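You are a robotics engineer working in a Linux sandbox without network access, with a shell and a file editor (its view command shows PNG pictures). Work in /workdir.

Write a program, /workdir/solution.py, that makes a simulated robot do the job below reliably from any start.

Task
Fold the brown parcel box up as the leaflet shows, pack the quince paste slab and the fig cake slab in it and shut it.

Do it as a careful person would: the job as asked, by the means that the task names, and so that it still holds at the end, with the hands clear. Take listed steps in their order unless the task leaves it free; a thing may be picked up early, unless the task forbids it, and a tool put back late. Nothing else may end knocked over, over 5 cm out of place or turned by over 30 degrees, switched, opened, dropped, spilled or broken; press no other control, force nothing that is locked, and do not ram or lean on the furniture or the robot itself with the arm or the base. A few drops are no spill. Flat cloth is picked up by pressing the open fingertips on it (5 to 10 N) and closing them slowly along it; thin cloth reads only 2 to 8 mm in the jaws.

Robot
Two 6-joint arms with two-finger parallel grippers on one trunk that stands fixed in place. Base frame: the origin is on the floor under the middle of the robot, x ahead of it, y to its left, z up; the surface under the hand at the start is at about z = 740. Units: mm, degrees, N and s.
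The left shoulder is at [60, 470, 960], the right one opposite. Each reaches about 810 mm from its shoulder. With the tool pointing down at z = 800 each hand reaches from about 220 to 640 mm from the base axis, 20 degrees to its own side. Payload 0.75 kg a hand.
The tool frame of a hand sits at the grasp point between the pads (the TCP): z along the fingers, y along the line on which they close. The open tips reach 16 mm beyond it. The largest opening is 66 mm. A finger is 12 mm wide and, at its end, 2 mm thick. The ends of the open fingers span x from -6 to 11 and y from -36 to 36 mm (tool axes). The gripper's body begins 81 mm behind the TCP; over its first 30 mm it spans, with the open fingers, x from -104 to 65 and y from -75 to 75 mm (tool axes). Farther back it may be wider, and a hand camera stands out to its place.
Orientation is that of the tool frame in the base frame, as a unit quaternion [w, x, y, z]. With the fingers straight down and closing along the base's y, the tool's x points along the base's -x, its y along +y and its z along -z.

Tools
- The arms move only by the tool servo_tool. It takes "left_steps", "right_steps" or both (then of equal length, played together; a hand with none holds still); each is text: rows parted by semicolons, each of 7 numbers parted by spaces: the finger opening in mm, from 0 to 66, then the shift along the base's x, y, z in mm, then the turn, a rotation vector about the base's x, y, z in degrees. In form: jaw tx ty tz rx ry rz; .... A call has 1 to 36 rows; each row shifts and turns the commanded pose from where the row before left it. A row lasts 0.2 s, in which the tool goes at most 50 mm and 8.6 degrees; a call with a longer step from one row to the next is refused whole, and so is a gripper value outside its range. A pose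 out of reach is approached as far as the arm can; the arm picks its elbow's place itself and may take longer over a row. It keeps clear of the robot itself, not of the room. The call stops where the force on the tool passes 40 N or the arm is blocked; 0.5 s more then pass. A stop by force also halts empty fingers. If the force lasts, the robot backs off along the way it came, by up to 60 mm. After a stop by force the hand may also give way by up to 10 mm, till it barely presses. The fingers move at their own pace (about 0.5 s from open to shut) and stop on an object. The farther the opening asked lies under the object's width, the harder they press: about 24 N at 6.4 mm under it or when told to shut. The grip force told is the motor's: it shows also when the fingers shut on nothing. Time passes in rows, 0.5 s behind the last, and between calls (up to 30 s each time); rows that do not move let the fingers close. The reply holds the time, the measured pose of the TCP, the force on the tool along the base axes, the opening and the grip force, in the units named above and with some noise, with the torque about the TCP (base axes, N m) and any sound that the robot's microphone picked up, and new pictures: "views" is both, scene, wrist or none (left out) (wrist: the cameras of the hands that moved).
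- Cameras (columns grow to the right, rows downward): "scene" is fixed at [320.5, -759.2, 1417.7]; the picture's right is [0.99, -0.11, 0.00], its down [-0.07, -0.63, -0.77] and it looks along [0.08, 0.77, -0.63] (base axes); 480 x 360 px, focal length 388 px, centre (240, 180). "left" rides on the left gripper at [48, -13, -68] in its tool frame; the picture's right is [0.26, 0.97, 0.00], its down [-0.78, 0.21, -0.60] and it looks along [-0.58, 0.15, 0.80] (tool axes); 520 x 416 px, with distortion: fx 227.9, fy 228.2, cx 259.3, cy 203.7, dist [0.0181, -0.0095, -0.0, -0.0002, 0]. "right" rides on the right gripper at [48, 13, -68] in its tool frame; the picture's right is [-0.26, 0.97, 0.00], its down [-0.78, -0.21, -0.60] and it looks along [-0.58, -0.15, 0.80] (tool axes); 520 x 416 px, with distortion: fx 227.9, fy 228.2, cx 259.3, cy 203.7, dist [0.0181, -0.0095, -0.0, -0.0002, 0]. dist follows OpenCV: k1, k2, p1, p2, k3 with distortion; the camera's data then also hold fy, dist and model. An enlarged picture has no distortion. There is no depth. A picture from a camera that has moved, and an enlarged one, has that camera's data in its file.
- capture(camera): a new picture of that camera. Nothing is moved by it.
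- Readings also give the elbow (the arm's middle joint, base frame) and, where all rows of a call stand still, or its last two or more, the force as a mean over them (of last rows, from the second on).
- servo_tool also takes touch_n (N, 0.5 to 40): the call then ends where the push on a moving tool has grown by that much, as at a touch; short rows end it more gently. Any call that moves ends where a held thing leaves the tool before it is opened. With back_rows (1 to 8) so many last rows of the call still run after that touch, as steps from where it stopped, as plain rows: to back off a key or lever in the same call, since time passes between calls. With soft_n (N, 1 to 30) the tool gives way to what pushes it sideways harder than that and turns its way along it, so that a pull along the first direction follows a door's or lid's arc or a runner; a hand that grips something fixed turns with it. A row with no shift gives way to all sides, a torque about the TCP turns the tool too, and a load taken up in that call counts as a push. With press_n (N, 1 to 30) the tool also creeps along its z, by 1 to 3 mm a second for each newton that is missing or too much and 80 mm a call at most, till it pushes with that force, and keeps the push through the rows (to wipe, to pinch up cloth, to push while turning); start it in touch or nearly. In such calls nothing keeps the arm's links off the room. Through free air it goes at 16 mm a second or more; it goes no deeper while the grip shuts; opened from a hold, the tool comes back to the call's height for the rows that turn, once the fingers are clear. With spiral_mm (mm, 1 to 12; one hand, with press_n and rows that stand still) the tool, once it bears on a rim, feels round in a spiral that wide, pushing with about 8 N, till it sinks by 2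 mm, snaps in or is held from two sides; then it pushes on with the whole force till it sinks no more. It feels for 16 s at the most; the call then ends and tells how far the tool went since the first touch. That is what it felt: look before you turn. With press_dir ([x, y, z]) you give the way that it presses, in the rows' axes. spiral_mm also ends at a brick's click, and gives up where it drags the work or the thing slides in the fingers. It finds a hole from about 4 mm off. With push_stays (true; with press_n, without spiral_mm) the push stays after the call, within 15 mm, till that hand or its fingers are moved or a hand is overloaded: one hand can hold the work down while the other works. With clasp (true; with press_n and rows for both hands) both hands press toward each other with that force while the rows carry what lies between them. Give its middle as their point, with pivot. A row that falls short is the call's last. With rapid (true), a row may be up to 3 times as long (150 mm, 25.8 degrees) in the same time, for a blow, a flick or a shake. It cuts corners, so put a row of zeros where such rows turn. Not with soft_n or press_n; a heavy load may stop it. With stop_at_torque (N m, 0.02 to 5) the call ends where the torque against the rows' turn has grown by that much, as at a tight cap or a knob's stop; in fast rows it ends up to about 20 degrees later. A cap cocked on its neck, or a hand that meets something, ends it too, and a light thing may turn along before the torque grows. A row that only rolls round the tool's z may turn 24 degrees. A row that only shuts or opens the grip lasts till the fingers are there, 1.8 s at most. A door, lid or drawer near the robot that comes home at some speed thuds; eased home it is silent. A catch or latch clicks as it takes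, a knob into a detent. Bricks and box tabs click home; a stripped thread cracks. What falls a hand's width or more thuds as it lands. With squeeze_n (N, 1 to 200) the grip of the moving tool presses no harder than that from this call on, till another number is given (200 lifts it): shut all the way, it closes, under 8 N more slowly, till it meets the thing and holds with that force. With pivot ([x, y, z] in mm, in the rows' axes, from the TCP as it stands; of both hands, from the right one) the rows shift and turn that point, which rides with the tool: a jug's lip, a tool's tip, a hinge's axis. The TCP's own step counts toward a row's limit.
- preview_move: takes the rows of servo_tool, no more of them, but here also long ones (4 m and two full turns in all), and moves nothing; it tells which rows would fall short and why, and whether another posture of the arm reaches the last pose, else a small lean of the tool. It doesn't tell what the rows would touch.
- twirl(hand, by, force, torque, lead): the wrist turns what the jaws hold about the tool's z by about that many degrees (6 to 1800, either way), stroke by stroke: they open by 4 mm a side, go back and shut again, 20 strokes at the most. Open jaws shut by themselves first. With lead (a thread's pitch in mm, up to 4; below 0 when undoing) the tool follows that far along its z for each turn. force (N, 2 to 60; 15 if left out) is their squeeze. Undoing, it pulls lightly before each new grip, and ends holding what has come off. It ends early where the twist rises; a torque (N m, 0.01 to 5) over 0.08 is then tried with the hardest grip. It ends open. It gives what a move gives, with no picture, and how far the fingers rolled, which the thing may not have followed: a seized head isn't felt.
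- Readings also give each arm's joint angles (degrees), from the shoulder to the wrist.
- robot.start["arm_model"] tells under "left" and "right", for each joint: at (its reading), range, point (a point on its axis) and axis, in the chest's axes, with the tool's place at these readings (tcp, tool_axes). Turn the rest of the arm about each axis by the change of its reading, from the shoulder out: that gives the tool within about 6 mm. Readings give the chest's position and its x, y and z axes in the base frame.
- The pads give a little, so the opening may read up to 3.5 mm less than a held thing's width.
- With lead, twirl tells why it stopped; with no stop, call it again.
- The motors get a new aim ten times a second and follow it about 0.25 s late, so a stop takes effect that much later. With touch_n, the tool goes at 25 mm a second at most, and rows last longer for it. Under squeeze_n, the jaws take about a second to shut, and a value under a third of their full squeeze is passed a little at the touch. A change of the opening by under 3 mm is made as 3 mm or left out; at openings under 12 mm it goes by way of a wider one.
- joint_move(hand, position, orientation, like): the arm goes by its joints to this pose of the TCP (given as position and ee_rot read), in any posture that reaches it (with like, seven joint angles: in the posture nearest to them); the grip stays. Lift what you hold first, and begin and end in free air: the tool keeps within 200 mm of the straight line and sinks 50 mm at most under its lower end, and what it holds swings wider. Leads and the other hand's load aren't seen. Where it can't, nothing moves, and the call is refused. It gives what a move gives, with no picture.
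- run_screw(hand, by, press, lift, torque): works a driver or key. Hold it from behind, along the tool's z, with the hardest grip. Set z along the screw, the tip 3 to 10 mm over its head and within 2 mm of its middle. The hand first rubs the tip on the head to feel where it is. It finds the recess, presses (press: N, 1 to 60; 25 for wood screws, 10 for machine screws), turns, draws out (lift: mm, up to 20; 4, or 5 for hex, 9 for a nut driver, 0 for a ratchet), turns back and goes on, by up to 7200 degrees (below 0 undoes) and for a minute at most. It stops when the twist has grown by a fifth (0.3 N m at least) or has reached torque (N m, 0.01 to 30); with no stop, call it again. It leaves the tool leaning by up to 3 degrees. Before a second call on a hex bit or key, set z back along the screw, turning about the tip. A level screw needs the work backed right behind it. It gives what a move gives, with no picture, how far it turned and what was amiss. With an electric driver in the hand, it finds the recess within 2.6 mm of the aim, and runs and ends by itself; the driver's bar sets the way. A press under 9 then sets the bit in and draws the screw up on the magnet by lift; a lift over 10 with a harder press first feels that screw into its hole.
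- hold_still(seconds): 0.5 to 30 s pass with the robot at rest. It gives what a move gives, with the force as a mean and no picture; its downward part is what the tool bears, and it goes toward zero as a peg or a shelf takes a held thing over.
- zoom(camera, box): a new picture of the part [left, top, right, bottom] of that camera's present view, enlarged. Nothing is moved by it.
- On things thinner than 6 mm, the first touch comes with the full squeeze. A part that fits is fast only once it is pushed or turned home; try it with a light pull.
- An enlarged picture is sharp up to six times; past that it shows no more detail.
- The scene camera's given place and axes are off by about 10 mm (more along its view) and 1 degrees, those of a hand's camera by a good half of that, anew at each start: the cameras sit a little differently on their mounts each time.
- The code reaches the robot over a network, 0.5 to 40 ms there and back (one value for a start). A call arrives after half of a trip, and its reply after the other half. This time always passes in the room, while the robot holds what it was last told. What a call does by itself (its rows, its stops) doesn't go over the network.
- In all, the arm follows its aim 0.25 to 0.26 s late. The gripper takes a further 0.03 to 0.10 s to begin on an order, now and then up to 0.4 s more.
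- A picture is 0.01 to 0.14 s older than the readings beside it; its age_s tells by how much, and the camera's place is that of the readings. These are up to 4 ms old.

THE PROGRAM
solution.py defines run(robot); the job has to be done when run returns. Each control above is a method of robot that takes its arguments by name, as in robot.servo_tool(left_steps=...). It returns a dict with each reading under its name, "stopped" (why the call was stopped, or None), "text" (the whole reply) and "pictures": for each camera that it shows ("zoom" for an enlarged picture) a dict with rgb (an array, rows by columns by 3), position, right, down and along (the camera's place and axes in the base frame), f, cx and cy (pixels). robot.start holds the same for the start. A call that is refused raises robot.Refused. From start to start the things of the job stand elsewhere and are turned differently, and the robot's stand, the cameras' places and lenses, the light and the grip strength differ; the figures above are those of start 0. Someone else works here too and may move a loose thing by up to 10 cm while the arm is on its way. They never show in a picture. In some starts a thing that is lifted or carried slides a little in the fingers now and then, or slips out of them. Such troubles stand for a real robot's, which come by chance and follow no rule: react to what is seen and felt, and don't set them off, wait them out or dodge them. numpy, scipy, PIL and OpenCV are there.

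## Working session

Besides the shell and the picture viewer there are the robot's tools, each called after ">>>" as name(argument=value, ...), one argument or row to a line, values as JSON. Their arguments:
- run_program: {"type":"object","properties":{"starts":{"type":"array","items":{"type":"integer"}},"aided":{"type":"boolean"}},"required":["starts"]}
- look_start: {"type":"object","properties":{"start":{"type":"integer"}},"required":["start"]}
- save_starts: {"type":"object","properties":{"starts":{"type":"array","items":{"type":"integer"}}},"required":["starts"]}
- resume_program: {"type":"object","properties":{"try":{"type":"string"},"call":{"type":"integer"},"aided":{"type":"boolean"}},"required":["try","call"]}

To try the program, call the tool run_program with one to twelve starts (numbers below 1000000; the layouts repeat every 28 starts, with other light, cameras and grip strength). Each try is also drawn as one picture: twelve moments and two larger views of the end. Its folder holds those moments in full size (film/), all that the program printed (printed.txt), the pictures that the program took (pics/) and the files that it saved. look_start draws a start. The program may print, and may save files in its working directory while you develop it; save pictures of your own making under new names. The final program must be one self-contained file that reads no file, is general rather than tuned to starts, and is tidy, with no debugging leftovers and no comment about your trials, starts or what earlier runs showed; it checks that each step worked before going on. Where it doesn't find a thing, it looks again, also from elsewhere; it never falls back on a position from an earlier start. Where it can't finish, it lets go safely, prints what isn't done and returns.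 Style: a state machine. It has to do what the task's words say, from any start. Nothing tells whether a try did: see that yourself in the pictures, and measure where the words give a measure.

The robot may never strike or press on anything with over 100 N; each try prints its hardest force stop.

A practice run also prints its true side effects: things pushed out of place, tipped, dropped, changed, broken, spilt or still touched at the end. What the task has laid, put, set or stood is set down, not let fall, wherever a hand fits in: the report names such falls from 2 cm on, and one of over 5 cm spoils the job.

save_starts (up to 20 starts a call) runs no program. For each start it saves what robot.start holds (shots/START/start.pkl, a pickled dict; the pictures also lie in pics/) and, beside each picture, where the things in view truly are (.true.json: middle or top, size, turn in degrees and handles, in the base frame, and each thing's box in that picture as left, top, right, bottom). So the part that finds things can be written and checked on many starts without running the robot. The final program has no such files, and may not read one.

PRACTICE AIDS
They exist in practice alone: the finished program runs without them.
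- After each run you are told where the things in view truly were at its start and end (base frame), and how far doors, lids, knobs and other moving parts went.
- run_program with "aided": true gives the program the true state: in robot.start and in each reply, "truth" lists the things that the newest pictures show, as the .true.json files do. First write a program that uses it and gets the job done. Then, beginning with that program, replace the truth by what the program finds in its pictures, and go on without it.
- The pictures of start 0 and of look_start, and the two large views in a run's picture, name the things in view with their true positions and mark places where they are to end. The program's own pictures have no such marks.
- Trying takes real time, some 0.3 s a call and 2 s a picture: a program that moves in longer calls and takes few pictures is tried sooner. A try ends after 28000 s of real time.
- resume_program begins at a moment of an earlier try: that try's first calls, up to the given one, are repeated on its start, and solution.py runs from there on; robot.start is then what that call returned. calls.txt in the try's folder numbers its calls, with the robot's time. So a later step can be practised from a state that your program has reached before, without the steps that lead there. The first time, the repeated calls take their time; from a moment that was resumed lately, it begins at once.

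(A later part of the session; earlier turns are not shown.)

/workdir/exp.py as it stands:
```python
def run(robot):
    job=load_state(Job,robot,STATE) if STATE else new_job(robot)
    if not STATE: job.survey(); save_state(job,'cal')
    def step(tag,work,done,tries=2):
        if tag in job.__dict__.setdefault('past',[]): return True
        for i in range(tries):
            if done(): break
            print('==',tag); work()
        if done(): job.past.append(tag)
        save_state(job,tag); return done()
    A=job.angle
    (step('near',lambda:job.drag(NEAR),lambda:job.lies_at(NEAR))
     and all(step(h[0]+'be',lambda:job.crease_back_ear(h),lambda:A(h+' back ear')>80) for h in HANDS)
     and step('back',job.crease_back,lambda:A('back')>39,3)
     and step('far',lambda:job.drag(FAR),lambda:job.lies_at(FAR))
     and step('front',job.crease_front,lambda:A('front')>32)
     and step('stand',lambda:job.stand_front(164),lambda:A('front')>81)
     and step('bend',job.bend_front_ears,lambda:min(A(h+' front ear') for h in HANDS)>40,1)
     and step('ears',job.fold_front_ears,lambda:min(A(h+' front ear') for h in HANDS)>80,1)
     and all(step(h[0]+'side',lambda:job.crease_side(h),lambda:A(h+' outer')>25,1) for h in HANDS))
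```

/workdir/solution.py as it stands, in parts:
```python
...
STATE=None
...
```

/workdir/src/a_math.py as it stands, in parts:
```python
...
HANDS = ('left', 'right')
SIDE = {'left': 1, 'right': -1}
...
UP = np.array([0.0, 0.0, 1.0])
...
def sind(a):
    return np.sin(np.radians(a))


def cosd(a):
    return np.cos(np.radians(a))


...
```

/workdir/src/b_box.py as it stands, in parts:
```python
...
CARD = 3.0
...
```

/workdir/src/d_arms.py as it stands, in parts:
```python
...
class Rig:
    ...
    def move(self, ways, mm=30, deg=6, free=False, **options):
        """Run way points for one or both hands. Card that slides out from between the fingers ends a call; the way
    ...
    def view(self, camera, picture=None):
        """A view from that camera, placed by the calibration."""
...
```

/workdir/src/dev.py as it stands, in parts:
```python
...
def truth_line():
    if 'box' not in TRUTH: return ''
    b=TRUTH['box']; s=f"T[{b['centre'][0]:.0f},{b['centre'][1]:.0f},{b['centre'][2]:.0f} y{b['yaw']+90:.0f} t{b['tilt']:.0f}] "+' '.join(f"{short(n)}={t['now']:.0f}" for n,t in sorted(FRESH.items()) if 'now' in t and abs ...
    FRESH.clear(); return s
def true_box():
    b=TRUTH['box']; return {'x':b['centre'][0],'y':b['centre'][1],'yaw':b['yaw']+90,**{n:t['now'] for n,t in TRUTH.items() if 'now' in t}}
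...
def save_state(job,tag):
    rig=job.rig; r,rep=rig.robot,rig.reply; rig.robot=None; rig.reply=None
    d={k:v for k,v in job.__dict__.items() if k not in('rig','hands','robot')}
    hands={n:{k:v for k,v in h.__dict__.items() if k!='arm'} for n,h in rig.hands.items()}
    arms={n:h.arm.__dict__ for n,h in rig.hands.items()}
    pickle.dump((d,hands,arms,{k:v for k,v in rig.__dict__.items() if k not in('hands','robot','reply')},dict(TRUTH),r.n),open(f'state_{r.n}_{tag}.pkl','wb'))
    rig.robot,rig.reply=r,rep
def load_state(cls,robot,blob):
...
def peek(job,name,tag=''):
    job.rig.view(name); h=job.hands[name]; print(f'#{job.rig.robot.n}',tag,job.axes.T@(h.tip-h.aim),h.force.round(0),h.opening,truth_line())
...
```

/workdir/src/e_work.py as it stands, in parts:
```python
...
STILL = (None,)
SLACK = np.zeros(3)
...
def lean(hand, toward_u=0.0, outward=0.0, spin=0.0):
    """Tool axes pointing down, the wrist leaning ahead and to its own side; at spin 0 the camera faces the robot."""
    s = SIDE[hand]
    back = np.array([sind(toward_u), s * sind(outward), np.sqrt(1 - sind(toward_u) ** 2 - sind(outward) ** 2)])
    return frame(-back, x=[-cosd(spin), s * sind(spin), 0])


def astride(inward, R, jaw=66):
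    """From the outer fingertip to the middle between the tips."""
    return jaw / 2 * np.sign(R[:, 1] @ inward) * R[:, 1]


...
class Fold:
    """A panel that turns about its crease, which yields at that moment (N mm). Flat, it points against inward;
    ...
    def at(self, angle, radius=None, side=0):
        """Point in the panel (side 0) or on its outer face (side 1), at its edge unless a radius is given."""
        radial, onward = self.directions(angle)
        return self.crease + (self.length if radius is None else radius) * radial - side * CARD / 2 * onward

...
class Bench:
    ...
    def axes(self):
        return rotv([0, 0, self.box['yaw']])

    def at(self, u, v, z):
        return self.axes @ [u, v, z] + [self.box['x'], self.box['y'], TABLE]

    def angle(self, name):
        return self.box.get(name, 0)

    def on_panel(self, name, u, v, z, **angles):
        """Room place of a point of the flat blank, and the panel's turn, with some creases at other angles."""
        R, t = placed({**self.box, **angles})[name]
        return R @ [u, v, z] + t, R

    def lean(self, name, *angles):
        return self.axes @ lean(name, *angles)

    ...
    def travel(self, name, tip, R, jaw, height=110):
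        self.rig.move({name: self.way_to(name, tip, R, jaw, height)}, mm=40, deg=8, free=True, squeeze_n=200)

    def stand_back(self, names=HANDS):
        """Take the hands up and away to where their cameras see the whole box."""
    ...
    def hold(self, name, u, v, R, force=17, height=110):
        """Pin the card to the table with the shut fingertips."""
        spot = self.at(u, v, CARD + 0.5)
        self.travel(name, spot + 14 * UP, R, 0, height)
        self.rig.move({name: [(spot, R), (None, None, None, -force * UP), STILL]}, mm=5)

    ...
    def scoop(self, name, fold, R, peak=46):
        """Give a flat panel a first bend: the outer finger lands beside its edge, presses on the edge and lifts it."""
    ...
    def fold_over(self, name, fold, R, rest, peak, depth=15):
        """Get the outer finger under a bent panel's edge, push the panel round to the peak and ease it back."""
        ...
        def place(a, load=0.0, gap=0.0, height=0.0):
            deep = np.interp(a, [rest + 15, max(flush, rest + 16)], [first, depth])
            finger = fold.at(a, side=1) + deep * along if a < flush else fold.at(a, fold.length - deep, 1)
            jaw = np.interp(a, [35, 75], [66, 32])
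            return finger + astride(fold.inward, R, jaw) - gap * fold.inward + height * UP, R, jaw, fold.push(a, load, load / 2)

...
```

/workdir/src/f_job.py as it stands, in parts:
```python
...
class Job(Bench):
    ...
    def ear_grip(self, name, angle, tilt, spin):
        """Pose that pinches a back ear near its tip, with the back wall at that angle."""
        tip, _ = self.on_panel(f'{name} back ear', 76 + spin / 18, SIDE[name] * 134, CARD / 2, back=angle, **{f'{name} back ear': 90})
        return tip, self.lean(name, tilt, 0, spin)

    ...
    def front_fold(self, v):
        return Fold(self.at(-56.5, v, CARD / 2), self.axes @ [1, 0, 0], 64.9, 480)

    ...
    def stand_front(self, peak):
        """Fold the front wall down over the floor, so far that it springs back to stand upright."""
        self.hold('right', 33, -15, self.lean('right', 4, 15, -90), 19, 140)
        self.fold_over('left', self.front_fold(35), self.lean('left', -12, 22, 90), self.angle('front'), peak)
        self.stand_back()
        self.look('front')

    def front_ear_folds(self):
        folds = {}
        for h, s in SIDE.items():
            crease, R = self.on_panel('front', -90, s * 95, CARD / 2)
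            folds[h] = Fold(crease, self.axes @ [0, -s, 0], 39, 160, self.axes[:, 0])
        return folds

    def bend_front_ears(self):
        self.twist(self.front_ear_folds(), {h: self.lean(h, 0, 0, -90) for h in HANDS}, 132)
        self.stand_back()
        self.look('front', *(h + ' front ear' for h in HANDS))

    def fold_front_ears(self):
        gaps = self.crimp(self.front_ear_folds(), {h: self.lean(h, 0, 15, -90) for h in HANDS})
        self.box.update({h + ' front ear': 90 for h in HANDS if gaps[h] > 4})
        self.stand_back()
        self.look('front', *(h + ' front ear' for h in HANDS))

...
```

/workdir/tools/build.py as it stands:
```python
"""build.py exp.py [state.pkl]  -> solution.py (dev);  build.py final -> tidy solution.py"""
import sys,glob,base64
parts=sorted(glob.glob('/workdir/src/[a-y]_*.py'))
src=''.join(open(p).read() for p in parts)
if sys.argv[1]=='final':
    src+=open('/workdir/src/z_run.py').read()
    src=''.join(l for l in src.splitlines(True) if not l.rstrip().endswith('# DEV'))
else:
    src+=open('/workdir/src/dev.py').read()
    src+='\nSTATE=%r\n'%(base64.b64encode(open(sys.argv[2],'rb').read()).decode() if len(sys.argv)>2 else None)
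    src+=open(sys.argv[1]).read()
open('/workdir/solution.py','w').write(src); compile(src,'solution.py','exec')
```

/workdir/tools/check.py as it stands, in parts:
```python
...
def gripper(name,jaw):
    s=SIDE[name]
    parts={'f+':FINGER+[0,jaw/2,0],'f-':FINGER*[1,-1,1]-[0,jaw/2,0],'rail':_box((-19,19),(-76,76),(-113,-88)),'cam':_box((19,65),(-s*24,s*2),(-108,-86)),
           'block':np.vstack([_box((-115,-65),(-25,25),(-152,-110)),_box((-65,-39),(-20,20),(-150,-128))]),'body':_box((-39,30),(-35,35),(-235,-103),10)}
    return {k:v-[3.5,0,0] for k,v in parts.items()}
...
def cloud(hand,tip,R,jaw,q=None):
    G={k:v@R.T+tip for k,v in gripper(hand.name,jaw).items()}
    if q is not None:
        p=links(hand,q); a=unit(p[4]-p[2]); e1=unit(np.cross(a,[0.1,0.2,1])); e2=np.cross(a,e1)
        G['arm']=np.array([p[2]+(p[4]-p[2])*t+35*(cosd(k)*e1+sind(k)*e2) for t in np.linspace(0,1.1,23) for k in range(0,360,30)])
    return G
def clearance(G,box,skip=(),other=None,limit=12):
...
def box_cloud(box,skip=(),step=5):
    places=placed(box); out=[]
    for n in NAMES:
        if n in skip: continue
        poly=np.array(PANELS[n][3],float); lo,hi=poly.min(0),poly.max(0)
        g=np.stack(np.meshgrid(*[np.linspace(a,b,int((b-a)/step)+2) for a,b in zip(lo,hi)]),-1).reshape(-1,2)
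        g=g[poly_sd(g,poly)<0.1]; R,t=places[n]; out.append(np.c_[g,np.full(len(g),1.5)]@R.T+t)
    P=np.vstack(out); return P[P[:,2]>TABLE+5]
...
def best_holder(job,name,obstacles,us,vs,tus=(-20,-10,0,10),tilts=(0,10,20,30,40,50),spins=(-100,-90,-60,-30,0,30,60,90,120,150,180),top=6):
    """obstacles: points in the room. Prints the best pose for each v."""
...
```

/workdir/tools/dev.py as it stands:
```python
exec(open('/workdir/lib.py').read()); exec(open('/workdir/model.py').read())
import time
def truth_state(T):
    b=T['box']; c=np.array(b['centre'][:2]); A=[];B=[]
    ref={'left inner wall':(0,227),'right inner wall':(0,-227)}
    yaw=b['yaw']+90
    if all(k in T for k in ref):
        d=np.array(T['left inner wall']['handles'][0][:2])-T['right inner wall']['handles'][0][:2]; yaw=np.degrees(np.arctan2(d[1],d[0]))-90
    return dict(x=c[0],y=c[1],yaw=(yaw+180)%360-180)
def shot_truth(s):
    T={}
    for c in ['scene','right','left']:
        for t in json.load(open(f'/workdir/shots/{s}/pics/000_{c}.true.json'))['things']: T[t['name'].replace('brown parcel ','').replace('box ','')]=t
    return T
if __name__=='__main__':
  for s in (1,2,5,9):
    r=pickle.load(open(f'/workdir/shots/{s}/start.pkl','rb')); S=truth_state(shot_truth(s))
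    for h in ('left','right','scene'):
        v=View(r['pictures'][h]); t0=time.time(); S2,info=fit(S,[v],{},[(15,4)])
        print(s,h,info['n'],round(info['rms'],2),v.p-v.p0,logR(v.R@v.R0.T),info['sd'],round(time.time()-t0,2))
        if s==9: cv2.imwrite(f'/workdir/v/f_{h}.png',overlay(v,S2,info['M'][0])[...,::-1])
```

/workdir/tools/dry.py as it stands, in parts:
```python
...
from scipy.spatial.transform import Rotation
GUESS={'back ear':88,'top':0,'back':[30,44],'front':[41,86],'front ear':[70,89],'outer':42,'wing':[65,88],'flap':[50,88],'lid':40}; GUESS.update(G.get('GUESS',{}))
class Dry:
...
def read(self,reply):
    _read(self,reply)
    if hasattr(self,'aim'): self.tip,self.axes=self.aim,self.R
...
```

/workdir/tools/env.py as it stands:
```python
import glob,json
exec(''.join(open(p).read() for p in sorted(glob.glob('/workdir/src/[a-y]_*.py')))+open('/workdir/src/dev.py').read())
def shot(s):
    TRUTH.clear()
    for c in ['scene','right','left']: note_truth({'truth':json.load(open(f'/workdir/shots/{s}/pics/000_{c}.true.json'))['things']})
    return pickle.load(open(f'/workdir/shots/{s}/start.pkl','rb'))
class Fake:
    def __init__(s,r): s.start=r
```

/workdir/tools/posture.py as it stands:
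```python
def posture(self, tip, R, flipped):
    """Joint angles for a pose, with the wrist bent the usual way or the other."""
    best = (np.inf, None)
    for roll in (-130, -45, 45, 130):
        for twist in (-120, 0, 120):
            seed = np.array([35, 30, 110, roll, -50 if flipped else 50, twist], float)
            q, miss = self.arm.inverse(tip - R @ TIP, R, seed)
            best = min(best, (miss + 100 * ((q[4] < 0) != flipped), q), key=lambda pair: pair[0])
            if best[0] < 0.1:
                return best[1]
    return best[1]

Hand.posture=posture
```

View /workdir/runs/069_start0/film.png

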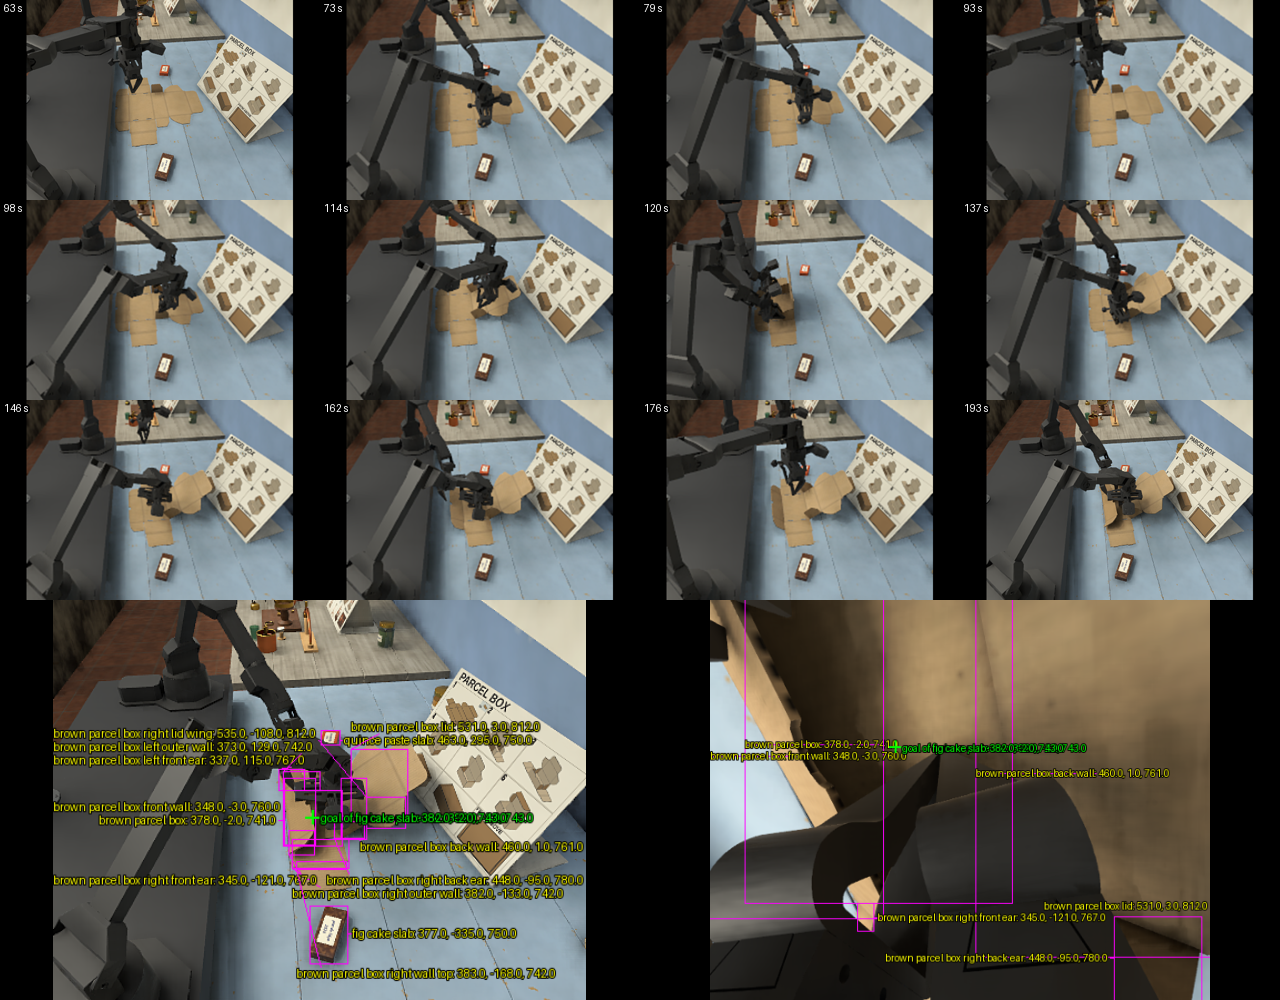

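```bash
cd /workdir && cat > /tmp/c1.py <<'EOF'
exec(open('/workdir/tools/check.py').read())
job=Job(Fake(shot(0))); job.box={'x':375,'y':0,'yaw':0,'back':36,'left back ear':90,'right back ear':90}
def sweep(v,ang,jawend=32):
    fold=job.front_fold(v); R=job.lean('left',*ang); out={}
    for a in (100,120,135,150,164):
        tip=fold.at(a,50,1)+astride(fold.inward,R,jawend)
        out[a]=cloud(job.hands['left'],tip,R,jawend,job.hands['left'].posture(tip,R,False))
    return out
S=sweep(35,(-12,22,90))
tip,R=job.at(33,-15,3),job.lean('right',4,15,-90); H=cloud(job.hands['right'],tip,R,0,job.hands['right'].posture(tip,R,False))
for a,G in S.items():
    d=sorted((cKDTree(G[k]).query(H[m])[0].min().round(0),k,m) for k in G for m in H)[:3]; print(a,d)
for v,ang in ((35,(-12,22,90)),(35,(-12,22,-90)),(30,(-15,30,90)),(30,(-15,30,-90))):
    S=sweep(v,ang); print('pusher',v,ang,job.hands['left'].posture(job.at(0,v,30),job.lean('left',*ang),False).round(0))
    print('  ',[clearance(S[a],{**job.box,'front':a},skip=('front','base')) for a in (100,164)])
    obs=[p for G in S.values() for p in G.values()]+[box_cloud({**job.box,'front':a}) for a in (140,160)]
    best_holder(job,'right',obs,(30,36,42),(-10,-25),tus=(-10,0,8,16),tilts=(10,20,30,40),spins=(-90,-60,-30,0,30,60,90,120,150),top=3)
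EOF
time python3 /tmp/c1.py
```

```text
100 [(np.float64(47.0), 'f+', 'f-'), (np.float64(48.0), 'f+', 'cam'), (np.float64(49.0), 'f+', 'body')]
120 [(np.float64(32.0), 'f+', 'cam'), (np.float64(38.0), 'block', 'body'), (np.float64(40.0), 'f+', 'f-')]
135 [(np.float64(21.0), 'f+', 'cam'), (np.float64(27.0), 'block', 'body'), (np.float64(37.0), 'rail', 'cam')]
150 [(np.float64(14.0), 'f+', 'cam'), (np.float64(18.0), 'block', 'body'), (np.float64(32.0), 'rail', 'cam')]
164 [(np.float64(11.0), 'f+', 'cam'), (np.float64(12.0), 'block', 'body'), (np.float64(29.0), 'rail', 'cam')]
pusher 35 (-12, 22, 90) [ 53.  36.  96.   9.  23. -47.]
   ['', '']
v=-10 clear 18 u=36 lean(8,20,-90) [ 45.  54.  65.  25.  55. 123.]
v=-10 clear 16 u=36 lean(0,20,-30) [47. 50. 72. 19. 44. 63.]
v=-10 clear 16 u=36 lean(8,10,-90) [ 48.  59.  53.  14.  67. 133.]
v=-25 clear 20 u=36 lean(8,10,-90) [ 47.  56.  58.  14.  64. 131.]
v=-25 clear 17 u=36 lean(8,20,-90) [ 44.  52.  69.  25.  53. 121.]
v=-25 clear 17 u=30 lean(8,10,-90) [ 47.  55.  60.  14.  63. 131.]
pusher 35 (-12, 22, -90) [ 52.  36.  97.  10.  22. 131.]
   ['', '']
v=-10 clear 18 u=36 lean(8,20,-90) [ 45.  54.  65.  25.  55. 123.]
v=-10 clear 18 u=36 lean(8,10,-90) [ 48.  59.  53.  14.  67. 133.]
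v=-10 clear 16 u=36 lean(0,20,-90) [ 47.  50.  73.  20.  44. 125.]
v=-25 clear 20 u=36 lean(8,10,-90) [ 47.  56.  58.  14.  64. 131.]
v=-25 clear 18 u=36 lean(0,10,-90) [ 49.  52.  67.   8.  54. 135.]
v=-25 clear 17 u=36 lean(8,20,-90) [ 44.  52.  69.  25.  53. 121.]
pusher 30 (-15, 30, 90) [ 52.  35. 103.  34.  10. -74.]
   ['', '']
v=-10 clear 20 u=36 lean(8,10,-90) [ 48.  59.  53.  14.  67. 133.]
v=-10 clear 18 u=36 lean(8,20,-90) [ 45.  54.  65.  25.  55. 123.]
v=-10 clear 17 u=30 lean(8,10,-90) [ 48.  58.  55.  14.  66. 133.]
v=-25 clear 20 u=36 lean(8,10,-90) [ 47.  56.  58.  14.  64. 131.]
v=-25 clear 18 u=36 lean(0,10,-90) [ 49.  52.  67.   8.  54. 135.]
v=-25 clear 17 u=36 lean(8,20,-90) [ 44.  52.  69.  25.  53. 121.]
pusher 30 (-15, 30, -90) [ 52.  35. 104.  39.  10. 100.]
   ['', '']
v=-10 clear 20 u=36 lean(8,10,-90) [ 48.  59.  53.  14.  67. 133.]
v=-10 clear 18 u=36 lean(8,20,-90) [ 45.  54.  65.  25.  55. 123.]
v=-10 clear 17 u=30 lean(8,10,-90) [ 48.  58.  55.  14.  66. 133.]
v=-25 clear 20 u=36 lean(8,10,-90) [ 47.  56.  58.  14.  64. 131.]
v=-25 clear 18 u=36 lean(0,10,-90) [ 49.  52.  67.   8.  54. 135.]
v=-25 clear 17 u=36 lean(8,20,-90) [ 44.  52.  69.  25.  53. 121.]
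real	0m22.075s
user	0m21.347s
sys	0m0.124s
```

```bash
cd /workdir && sed -i "s/'cam':_box((19,65),(-s\*24,s\*2),(-108,-86))/'cam':_box((19,69),(-s*36,s*10),(-112,-78))/" tools/check.py && grep -n "'cam'" tools/check.py | cut -c1-220; cat > /tmp/c1.py <<'EOF'
exec(open('/workdir/tools/check.py').read())
job=Job(Fake(shot(0))); job.box={'x':375,'y':0,'yaw':0,'back':36,'left back ear':90,'right back ear':90}
def sweep(v,ang,jawend,r):
    fold=job.front_fold(v); R=job.lean('left',*ang); out={}
    for a in (100,120,135,150,164):
        tip=fold.at(a,r,1)+astride(fold.inward,R,jawend)
        out[a]=cloud(job.hands['left'],tip,R,jawend,job.hands['left'].posture(tip,R,False))
    return out
for v,ang,jaw in ((35,(-12,22,90),32),(35,(-12,22,90),0),(38,(-16,24,90),0),(38,(-16,24,-90),0)):
  S=sweep(v,ang,jaw,50); print(v,ang,jaw,job.hands['left'].posture(job.at(0,v,30),job.lean('left',*ang),False).round(0),job.hands['left'].posture(job.at(-105,v,30),job.lean('left',*ang),False).round(0),
     clearance(cloud(job.hands['left'],job.at(-112,v,30),job.lean('left',*ang),jaw),job.box,limit=25))
  for hu,hv,ha in ((33,-15,(4,15,-90)),(33,-15,(10,20,-90)),(33,-18,(8,25,-90))):
    tip,R=job.at(hu,hv,3),job.lean('right',*ha); H=cloud(job.hands['right'],tip,R,0,job.hands['right'].posture(tip,R,False))
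    print('  ',hu,hv,ha,sorted((int(cKDTree(G[k]).query(H[m])[0].min()),a,k,m) for a,G in S.items() for k in G for m in H if a==164)[:3],clearance(H,{**job.box,'front':164},skip=('base',),limit=20))
EOF
time python3 /tmp/c1.py
```

```text
17:    parts={'f+':FINGER+[0,jaw/2,0],'f-':FINGER*[1,-1,1]-[0,jaw/2,0],'rail':_box((-19,19),(-76,76),(-113,-88)),'cam':_box((19,69),(-s*36,s*10),(-112,-78)),
35 (-12, 22, 90) 32 [ 53.  36.  96.   9.  23. -47.] [ 65.  29. 110.  -7.  16. -21.] rail/platform:-6 f-/front:22 f-/platform:24 f-/table:24
   33 -15 (4, 15, -90) [(3, 164, 'f+', 'cam'), (12, 164, 'block', 'body'), (23, 164, 'body', 'cam')] f+/table:2 f-/table:2 f-/front:17 f+/back:18
   33 -15 (10, 20, -90) [(14, 164, 'f+', 'cam'), (31, 164, 'block', 'body'), (33, 164, 'rail', 'cam')] f+/table:1 f-/table:1 rail/lid:10 body/rbe:10 f+/back:16 f-/front:19
   33 -18 (8, 25, -90) [(23, 164, 'f+', 'cam'), (36, 164, 'block', 'body'), (42, 164, 'rail', 'cam')] f+/table:1 f-/table:1 body/rbe:6 rail/lid:10 f+/back:15 rail/rw:15 rail/rbe:16 f-/front:17 f+/rbe:18 f-/rbe:18
35 (-12, 22, 90) 0 [ 53.  36.  96.   9.  23. -47.] [ 65.  29. 110.  -7.  16. -21.] rail/platform:-6 f-/front:25
   33 -15 (4, 15, -90) [(24, 164, 'rail', 'cam'), (26, 164, 'block', 'body'), (29, 164, 'f+', 'cam')] f+/table:2 f-/table:2 f-/front:17 f+/back:18
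   33 -15 (10, 20, -90) [(33, 164, 'rail', 'cam'), (35, 164, 'block', 'rail'), (42, 164, 'f+', 'cam')] f+/table:1 f-/table:1 rail/lid:10 body/rbe:10 f+/back:16 f-/front:19
   33 -18 (8, 25, -90) [(42, 164, 'rail', 'cam'), (43, 164, 'block', 'rail'), (45, 164, 'f+', 'cam')] f+/table:1 f-/table:1 body/rbe:6 rail/lid:10 f+/back:15 rail/rw:15 rail/rbe:16 f-/front:17 f+/rbe:18 f-/rbe:18
38 (-16, 24, 90) 0 [ 54.  35. 101.   4.  15. -44.] [ 67.  28. 114. -31.  10.   2.] rail/platform:-13 cam/platform:24 f-/front:25
   33 -15 (4, 15, -90) [(31, 164, 'rail', 'cam'), (36, 164, 'f+', 'cam'), (39, 164, 'block', 'body')] f+/table:2 f-/table:2 f-/front:17 f+/back:18
   33 -15 (10, 20, -90) [(40, 164, 'rail', 'cam'), (42, 164, 'block', 'rail'), (49, 164, 'f+', 'cam')] f+/table:1 f-/table:1 rail/lid:10 body/rbe:10 f+/back:16 f-/front:19
   33 -18 (8, 25, -90) [(50, 164, 'block', 'rail'), (50, 164, 'rail', 'cam'), (53, 164, 'f+', 'cam')] f+/table:1 f-/table:1 body/rbe:6 rail/lid:10 f+/back:15 rail/rw:15 rail/rbe:16 f-/front:17 f+/rbe:18 f-/rbe:18
38 (-16, 24, -90) 0 [ 53.  34. 102.   6.  14. 134.] [  66.   28.  115.  -33.    9. -175.] rail/platform:-13 f+/front:25
   33 -15 (4, 15, -90) [(29, 164, 'cam', 'body'), (32, 164, 'cam', 'cam'), (35, 164, 'cam', 'rail')] f+/table:2 f-/table:2 f-/front:17 f+/back:18
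   33 -15 (10, 20, -90) [(41, 164, 'cam', 'rail'), (42, 164, 'cam', 'body'), (45, 164, 'cam', 'cam')] f+/table:1 f-/table:1 rail/lid:10 body/rbe:10 f+/back:16 f-/front:19
   33 -18 (8, 25, -90) [(44, 164, 'cam', 'cam'), (51, 164, 'cam', 'body'), (52, 164, 'cam', 'rail')] f+/table:1 f-/table:1 body/rbe:6 rail/lid:10 f+/back:15 rail/rw:15 rail/rbe:16 f-/front:17 f+/rbe:18 f-/rbe:18
real	0m1.681s
user	0m1.759s
sys	0m0.066s
```

```bash
cd /workdir && sed -i "s/jaw = np.interp(a, \[35, 75\], \[66, 32\])/jaw = np.interp(a, [35, 75, 120], [66, 32, 22])/" src/e_work.py && sed -i "s/self.hold('right', 33, -15, self.lean('right', 4, 15, -90), 19, 140)/self.hold('right', 33, -17, self.lean('right', 7, 20, -90), 19, 140)/; s/64.9, 480)/64.9, 400)/" src/f_job.py && python3 tools/build.py exp.py runs/069_start0/state_101_front.pkl && python3 tools/dry.py | grep -v '^ \.'
```

```text
== stand
== bend
== ears
== lside
== rside
913 rows
```

>>> resume_program(
  try="069_start0",
  call=101,
  aided=true,
)

```text
start 0: the program crashed; ended at 193 s after 6 calls; force stops 1, the hardest at 40 N; side effects: sweet box is still touched; sweet box front is still touched; picture: runs/070_start0/film.png
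truly, at the start (base frame, mm): brown parcel box middle [331.0, 38.0, 741.0], turned -89.0 degrees; quince paste slab middle [463.0, 295.0, 750.0], turned -106.0 degrees; brown parcel box inside top [335.0, 38.0, 743.0], turned -89.0 degrees; fig cake slab middle [377.0, -335.0, 750.0], turned -114.0 degrees; brown parcel box left back ear middle [416.0, 160.0, 741.0], turned to 0.0 degrees (shut 90.0, open 0.0); brown parcel box right wall top middle [334.0, -129.0, 741.0], turned to 0.0 degrees (shut 90.0, open 0.0); brown parcel box right inner wall middle [335.0, -164.0, 741.0], turned to 0.0 degrees (shut 90.0, open 0.0); brown parcel box left wall top middle [327.0, 205.0, 741.0], turned to 0.0 degrees (shut 90.0, open 0.0); brown parcel box left inner wall middle [326.0, 240.0, 741.0], turned to 0.0 degrees (shut 90.0, open 0.0); brown parcel box right outer wall middle [334.0, -93.0, 741.0], turned to -0.0 degrees (shut 90.0, open 0.0); brown parcel box left outer wall middle [328.0, 169.0, 741.0], turned to -0.0 degrees (shut 90.0, open 0.0); brown parcel box right front ear middle [246.0, -84.0, 741.0], turned to -0.0 degrees (shut 90.0, open 0.0); brown parcel box left lid wing middle [505.0, 153.0, 741.0], turned to 0.0 degrees (shut 90.0, open 0.0); brown parcel box right back ear middle [421.0, -80.0, 741.0], turned to 0.0 degrees (shut 90.0, open 0.0); brown parcel box left front ear middle [241.0, 156.0, 741.0], turned to -0.0 degrees (shut 90.0, open 0.0); brown parcel box back wall middle [420.0, 40.0, 741.0], turned to -0.0 degrees (shut 90.0, open 0.0)
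truly, at the end (base frame, mm): brown parcel box middle [377.0, -1.0, 741.0], turned -89.0 degrees; quince paste slab middle [463.0, 295.0, 750.0], turned -106.0 degrees; brown parcel box inside top [381.0, -1.0, 743.0], turned -89.0 degrees; fig cake slab middle [377.0, -335.0, 750.0], turned -114.0 degrees; brown parcel box front wall middle [347.0, -2.0, 760.0], turned to 145.6 degrees (shut 90.0, open 0.0); brown parcel box back wall middle [460.0, 1.0, 761.0], turned to 36.2 degrees (shut 90.0, open 0.0); brown parcel box right back ear middle [446.0, -95.0, 780.0], turned to 89.2 degrees (shut 90.0, open 0.0); brown parcel box left front ear middle [337.0, 115.0, 768.0], turned to -25.8 degrees (shut 90.0, open 0.0); brown parcel box left back ear middle [442.0, 96.0, 780.0], turned to 88.5 degrees (shut 90.0, open 0.0); brown parcel box left outer wall middle [374.0, 130.0, 742.0], turned to 0.5 degrees (shut 90.0, open 0.0); brown parcel box right outer wall middle [380.0, -132.0, 742.0], turned to 0.5 degrees (shut 90.0, open 0.0); brown parcel box right front ear middle [343.0, -120.0, 768.0], turned to -25.8 degrees (shut 90.0, open 0.0); brown parcel box lid middle [531.0, 2.0, 812.0], turned to -0.2 degrees (shut 90.0, open 0.0); brown parcel box left wall top middle [373.0, 166.0, 742.0], turned to 0.1 degrees (shut 90.0, open 0.0); brown parcel box right wall top middle [381.0, -168.0, 742.0], turned to 0.1 degrees (shut 90.0, open 0.0); brown parcel box right lid wing middle [533.0, -109.0, 812.0], turned to 0.1 degrees (shut 90.0, open 0.0)
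truly, parts that move: brown parcel box left back ear turns from 90 (shut) to 0 (open) degrees: 0 at the start, 0 to 90.1 on the way, 88.5 at the end; brown parcel box right wall top turns from 90 (shut) to 0 (open) degrees: 0 at the start, 0 to 0.1 on the way, 0.1 at the end; brown parcel box right inner wall turns from 90 (shut) to 0 (open) degrees: 0 at the start, 0 to 0 on the way, 0 at the end; brown parcel box left wall top turns from 90 (shut) to 0 (open) degrees: 0 at the start, 0 to 0.1 on the way, 0.1 at the end; brown parcel box left inner wall turns from 90 (shut) to 0 (open) degrees: 0 at the start, -0.1 to 0 on the way, -0.1 at the end; brown parcel box right outer wall turns from 90 (shut) to 0 (open) degrees: -0 at the start, -0 to 1 on the way, 0.5 at the end; brown parcel box left outer wall turns from 90 (shut) to 0 (open) degrees: -0 at the start, -0 to 0.5 on the way, 0.5 at the end; brown parcel box right front ear turns from 90 (shut) to 0 (open) degrees: -0 at the start, -26 to 1.1 on the way, -25.8 at the end
== stand
NOTE stopped in row 20 (left hand): the force on the tool passed its limit at 40 N (the reading []
Traceback (most recent call last):
  File "solution.py", line 984, in run
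    and step('stand',lambda:job.stand_front(164),lambda:A('front')>81)
        ~~~~^^^^^^^^^^^^^^^^^^^^^^^^^^^^^^^^^^^^^^^^^^^^^^^^^^^^^^^^^^
  File "solution.py", line 975, in step
    print('==',tag); work()
                     ~~~~^^
  File "solution.py", line 984, in <lambda>
    and step('stand',lambda:job.stand_front(164),lambda:A('front')>81)
                            ~~~~~~~~~~~~~~~^^^^^
  File "solution.py", line 845, in stand_front
    self.fold_over('left', self.front_fold(35), self.lean('left', -12, 22, 90), self.angle('front'), peak)
    ~~~~~~~~~~~~~~^^^^^^^^^^^^^^^^^^^^^^^^^^^^^^^^^^^^^^^^^^^^^^^^^^^^^^^^^^^^^^^^^^^^^^^^^^^^^^^^^^^^^^^^
  File "solution.py", line 696, in fold_over
    self.work(name, way + [STILL], squeeze_n=10)
    ~~~~~~~~~^^^^^^^^^^^^^^^^^^^^^^^^^^^^^^^^^^^
  File "solution.py", line 659, in work
    self.rig.move(ways, mm + 1, deg + 1, **options)
    ~~~~~~~~~~~~~^^^^^^^^^^^^^^^^^^^^^^^^^^^^^^^^^^
  File "solution.py", line 478, in move
    raise Hitch(stop)
<run_path>.Hitch: stopped in row 20 (left hand): the force on the tool passed its limit at 40 N (the readings are from after the stop); the commanded pose is now the measured one
```

```bash
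cd /workdir && python3 - <<'EOF'
p='src/f_job.py'; s=open(p).read()
s=s.replace("folds[h] = Fold(crease, self.axes @ [0, -s, 0], 39, 160, self.axes[:, 0])","folds[h] = Fold(crease, self.axes @ [0, -s, 0], 39, 160, R[:, 2])")
s=s.replace("{h: self.lean(h, 0, 0, -90) for h in HANDS}, 132)","{h: self.lean(h, self.angle('front') - 90, 0, -90) for h in HANDS}, 132)")
s=s.replace("{h: self.lean(h, 0, 15, -90) for h in HANDS})","{h: self.lean(h, self.angle('front') - 85, 15, -90) for h in HANDS})")
open(p,'w').write(s)
EOF
sed -i "s/job.stand_front(164),lambda:A('front')>81)/job.stand_front(146),lambda:A('front')>70,1)/" exp.py
sed -i "s/'front':\[41,86\]/'front':[41,74]/" tools/dry.py
python3 tools/build.py exp.py runs/069_start0/state_101_front.pkl && python3 tools/dry.py | grep -v '^ \.'
```

```text
== stand
== bend
== ears
== lside
== rside
913 rows
```

>>> resume_program(
  try="069_start0",
  call=101,
  aided=true,
)

```text
start 0: the program ran to its end; ended at 249 s after 40 calls; force stops 0; side effects: none; picture: runs/071_start0/film.png
truly, at the start (base frame, mm): brown parcel box middle [331.0, 38.0, 741.0], turned -89.0 degrees; quince paste slab middle [463.0, 295.0, 750.0], turned -106.0 degrees; brown parcel box inside top [335.0, 38.0, 743.0], turned -89.0 degrees; fig cake slab middle [377.0, -335.0, 750.0], turned -114.0 degrees; brown parcel box left back ear middle [416.0, 160.0, 741.0], turned to 0.0 degrees (shut 90.0, open 0.0); brown parcel box right wall top middle [334.0, -129.0, 741.0], turned to 0.0 degrees (shut 90.0, open 0.0); brown parcel box right inner wall middle [335.0, -164.0, 741.0], turned to 0.0 degrees (shut 90.0, open 0.0); brown parcel box left wall top middle [327.0, 205.0, 741.0], turned to 0.0 degrees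 (shut 90.0, open 0.0); brown parcel box left inner wall middle [326.0, 240.0, 741.0], turned to 0.0 degrees (shut 90.0, open 0.0); brown parcel box right outer wall middle [334.0, -93.0, 741.0], turned to -0.0 degrees (shut 90.0, open 0.0); brown parcel box left outer wall middle [328.0, 169.0, 741.0], turned to -0.0 degrees (shut 90.0, open 0.0); brown parcel box right front ear middle [246.0, -84.0, 741.0], turned to -0.0 degrees (shut 90.0, open 0.0); brown parcel box left lid wing middle [505.0, 153.0, 741.0], turned to 0.0 degrees (shut 90.0, open 0.0); brown parcel box right back ear middle [421.0, -80.0, 741.0], turned to 0.0 degrees (shut 90.0, open 0.0); brown parcel box left front ear middle [241.0, 156.0, 741.0], turned to -0.0 degrees (shut 90.0, open 0.0); brown parcel box back wall middle [420.0, 40.0, 741.0], turned to -0.0 degrees (shut 90.0, open 0.0)
truly, at the end (base frame, mm): brown parcel box middle [356.0, -28.0, 774.0], turned -86.0 degrees; quince paste slab middle [463.0, 295.0, 750.0], turned -106.0 degrees; brown parcel box inside top [360.0, -28.0, 773.0], turned -86.0 degrees; fig cake slab middle [377.0, -335.0, 750.0], turned -114.0 degrees; brown parcel box right front ear middle [347.0, -124.0, 831.0], turned to 90.9 degrees (shut 90.0, open 0.0); brown parcel box left front ear middle [333.0, 65.0, 831.0], turned to 89.6 degrees (shut 90.0, open 0.0); brown parcel box right wall top middle [369.0, -195.0, 774.0], turned to 0.1 degrees (shut 90.0, open 0.0); brown parcel box front wall middle [316.0, -32.0, 837.0], turned to 67.2 degrees (shut 90.0, open 0.0); brown parcel box left inner wall middle [341.0, 173.0, 774.0], turned to -0.1 degrees (shut 90.0, open 0.0); brown parcel box right outer wall middle [366.0, -159.0, 774.0],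 turned to 0.2 degrees (shut 90.0, open 0.0); brown parcel box right inner wall middle [372.0, -230.0, 774.0], turned to -0.0 degrees (shut 90.0, open 0.0); brown parcel box left wall top middle [344.0, 138.0, 774.0], turned to 0.1 degrees (shut 90.0, open 0.0); brown parcel box left outer wall middle [346.0, 102.0, 774.0], turned to 0.1 degrees (shut 90.0, open 0.0); brown parcel box right back ear middle [441.0, -118.0, 767.0], turned to 89.1 degrees (shut 90.0, open 0.0); brown parcel box left back ear middle [427.0, 73.0, 767.0], turned to 88.5 degrees (shut 90.0, open 0.0); brown parcel box back wall middle [435.0, -22.0, 742.0], turned to 34.2 degrees (shut 90.0, open 0.0)
truly, parts that move: brown parcel box left back ear turns from 90 (shut) to 0 (open) degrees: 0 at the start, 0 to 88.5 on the way, 88.5 at the end; brown parcel box right wall top turns from 90 (shut) to 0 (open) degrees: 0 at the start, 0 to 0.1 on the way, 0.1 at the end; brown parcel box right inner wall turns from 90 (shut) to 0 (open) degrees: 0 at the start, 0 to 0 on the way, -0 at the end; brown parcel box left wall top turns from 90 (shut) to 0 (open) degrees: 0 at the start, 0 to 0.1 on the way, 0.1 at the end; brown parcel box left inner wall turns from 90 (shut) to 0 (open) degrees: 0 at the start, -0.1 to 0 on the way, -0.1 at the end; brown parcel box right outer wall turns from 90 (shut) to 0 (open) degrees: -0 at the start, -0 to 0.2 on the way, 0.2 at the end; brown parcel box left outer wall turns from 90 (shut) to 0 (open) degrees: -0 at the start, -0 to 0.2 on the way, 0.1 at the end; brown parcel box right front ear turns from 90 (shut) to 0 (open) degrees: -0 at the start, -19.1 to 172 on the way, 90.9 at the end
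== stand
#107 peak [-4.7  2.4 -0.9] [-11.  12.  18.] 23.1 T[374,-1,741 y1 t0] back=36 front=144 lbe=88 lfe=-19 rbe=89 rfe=-19
  look#112 511 x=375.3/373.0 y=-2.4/-2.0 yaw=0.8/1.0 front=72.9/73.1 back=35.9/36.0 lbe=88.2/88.5 rbe=98.2/89.2~2 lfe:-7 rfe:-7
== bend
#116 pinched [ 0.6  2.1 -0.3] [-0. -0.  3.] 2.0 T[374,-1,742 y1 t0] back=36 front=72 lbe=88 rbe=89
#118 twisted [-0.1 -2.2 -0.8] [-3.  6.  4.] 2.0 T[371,0,742 y2 t0] back=36 front=75 lbe=88 lfe=133 rbe=89
#120 pinched [ 1.7 -2.   0.4] [-2. -3.  1.] 2.0 T[372,0,742 y2 t0] back=36 front=74 lbe=88 lfe=64 rbe=89
#122 twisted [0.1 1.1 0. ] [-4. -7.  3.] 2.0 T[370,-1,741 y2 t0] back=36 front=74 lbe=88 lfe=63 rbe=89 rfe=132
  look#128 601 x=373.2/371.0 y=-2.2/-1.0 yaw=1.0/1.0 front=73.6/73.6 back=35.6/35.8 lfe=47.7/62.6~2 lbe=88.5/88.5 rfe=49.3/62.7~3 rbe=98.2/89.2~2 
== ears
#131 beside [ 2.7 -1.5  1.7] [-3.  3.  2.] 42.0 T[371,-1,741 y1 t0] back=36 front=74 lbe=88 lfe=63 rbe=89 rfe=63
#133 round [ 2.   1.3 -1.3] [-3.  7.  2.] 19.0 T[363,-18,755 y1 t13] back=33 front=70 lbe=88 lfe=124 rbe=89 rfe=160
#135 crimped [ 2.3  3.3 -2.7] [-3.  8.  3.] 3.6 T[365,-17,753 y1 t12] back=33 front=67 lbe=88 lfe=172 rbe=89 rfe=172
#136 crimped [ 3.6 -3.8 -2.7] [ -2. -10.   2.] 8.3 T[365,-17,753 y1 t12] back=33 front=67 lbe=88 lfe=172 rbe=89 rfe=172
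  look#141 401 x=373.2/356.0 y=-42.5/-28.0 yaw=3.5/4.0 front=86.8/67.2 back=34.4/34.2 lbe=88.7/88.5~2 rfe=88.0/90.9~8 rbe=98.2/89.1~2 lfe=-1.0/89.6
```

```bash
cd /workdir && cat >> src/f_job.py <<'EOF'

    def back_grip(self, name, angle, start, away=0.0):
        tip, R = self.ear_grip(name, angle, np.interp(angle, [start, 88], [18, -20]), 180)
        return tip - away * R[:, 2], R, None, -np.interp(angle, [start + 5, 88], [0, 11]) * UP

    def raise_back(self, name):
        """Pinch that hand's back ear and hold the back wall upright by it."""
        start = self.angle('back')
        self.travel(name, *self.back_grip(name, start, start, 45)[:2], 36, 140)
        self.rig.move({name: [self.back_grip(name, start, start), STILL]}, mm=15)
        self.rig.move({name: [(None, None, 0), STILL]})
        peek(self, name, 'pinched')  # DEV
        self.rig.move({name: [self.back_grip(name, a, start) for a in np.linspace(start, 88, 14)[1:]] + [STILL]})
        peek(self, name, 'raised')  # DEV

    def fork(self, name, v, z, tilt, jaw, finger=1):
        """Pose astride a side wall, by the place of the outer fingertip (finger 1) or the inner one (-1)."""
        s = SIDE[name]
        R = self.lean(name, 0, tilt, np.interp(tilt, [12, 25], [180, np.interp(v, [140, 235], [166, 140])]))
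        return self.at(-18, s * v, z) + finger * astride(self.axes @ [0, -s, 0], R, jaw), R, jaw

    def side_edge(self, name):
        """Distance and angle of a side's free edge from the crease of its outer wall."""
        s = SIDE[name]
        _, v, z = self.axes.T @ (self.on_panel(name + ' inner', 0, s * 231.8, CARD / 2)[0] - self.at(0, s * 98.2, CARD / 2))
        return np.hypot(v, z), np.degrees(np.arctan2(z, s * v))

    def roll_side(self, name):
        """Push a side up and over its ears with the inner finger; the outer one backs the wall for the last pinch."""
        rig, (length, start) = self.rig, self.side_edge(name)

        def under_edge(a, gap=0, height=0):
            depth, jaw = np.interp(a, [start, 85], [12, 20]), np.interp(a, [start, 85], [24, 66])
            return self.fork(name, 100.7 + length * cosd(a) + gap, 1.5 + length * sind(a) - depth + height, 28, jaw, -1)

        self.travel(name, *under_edge(start, 20, 10), 150)
        rig.move({name: [under_edge(start, 15)] + [under_edge(a) for a in np.linspace(start, 90, 8)] + [STILL]}, mm=15)
        peek(self, name, 'upright')  # DEV
        rig.move({name: [self.fork(name, v, z, 28, 66) for v, z in ((141, 71), (124, 54), (111, 42))] + [STILL]}, mm=8)
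        peek(self, name, 'broken')  # DEV
        way = ((104, 33, 23, 60), (101, 26, 14, 52), (100, 21, 6, 44), (99.7, 18, 2, 37), (99.7, 15, 0, 31))
        rig.move({name: [self.fork(name, *point) for point in way] + [STILL]}, mm=5, deg=3)
        peek(self, name, 'down')  # DEV
        rig.move({name: [(*self.fork(name, 99.7, 15, 0, width)[:2], 0) for width in (20, 10)] + [STILL] * 2}, squeeze_n=200)
        peek(self, name, 'pinch')  # DEV
EOF
cp exp.py chain.py
cat > exp.py <<'EOF'
def truth(job):
    job.rig.view('left'); job.rig.view('right'); job.rig.view('scene'); job.box=true_box(); job.box['x']+=2; print('  truth',truth_line())
def run(robot):
    job=load_state(Job,robot,STATE); rig=job.rig; R,L=job.hands['right'],job.hands['left']
    job.box={'x':346,'y':-29,'yaw':4,'back':34,'front':67}
    Q=job.lean('right',0,15,0)
    job.travel('right',job.at(8,0,52),Q,0,170)
    rig.move({'right':[(job.at(56.5-57*cosd(a),0,3+57*sind(a)),) for a in range(35,-1,-5)]+[(None,None,None,-10*UP),STILL]},mm=4)
    truth(job)
    rig.move({'right':[(None,None,None,SLACK),(job.at(-8,15,8),),(job.at(-8,15,3),),(None,None,None,-17*UP),STILL]},mm=4)
    truth(job)
    fold = Fold(job.at(-8, 98.2, CARD / 2), job.axes @ [0, -1, 0], 133.6, 230)
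    job.scoop('left', fold, job.lean('left', 0, 8, 0))
    job.fold_over('left', fold, job.lean('left', 0, 25, 0), 16, 82)
    truth(job); save_state(job,'lside')
    job.hold('left',-18,45,job.lean('left',0,22,0),8,170)
    job.stand_back(['right']); truth(job)
    job.raise_back('right'); 
    rig.move({'left':[(L.tip,None,None,SLACK),(L.tip+150*UP,)]},free=True)
    for i in range(3):
        truth(job); e=87.5-job.box['back']
        if abs(e)<2: break
        rig.move({'right':[(R.aim-UP*e*1.0,),STILL,STILL]},mm=2)
    save_state(job,'held')
    job.roll_side('left'); save_state(job,'pinch')
EOF
python3 tools/build.py exp.py runs/071_start0/state_141_ears.pkl; ls runs/071_start0
```

```text
calls.txt
film
film.png
o112.jpg
o128.jpg
o141.jpg
pics
printed.txt
solution.py
state_112_stand.pkl
state_128_bend.pkl
state_141_ears.pkl
```

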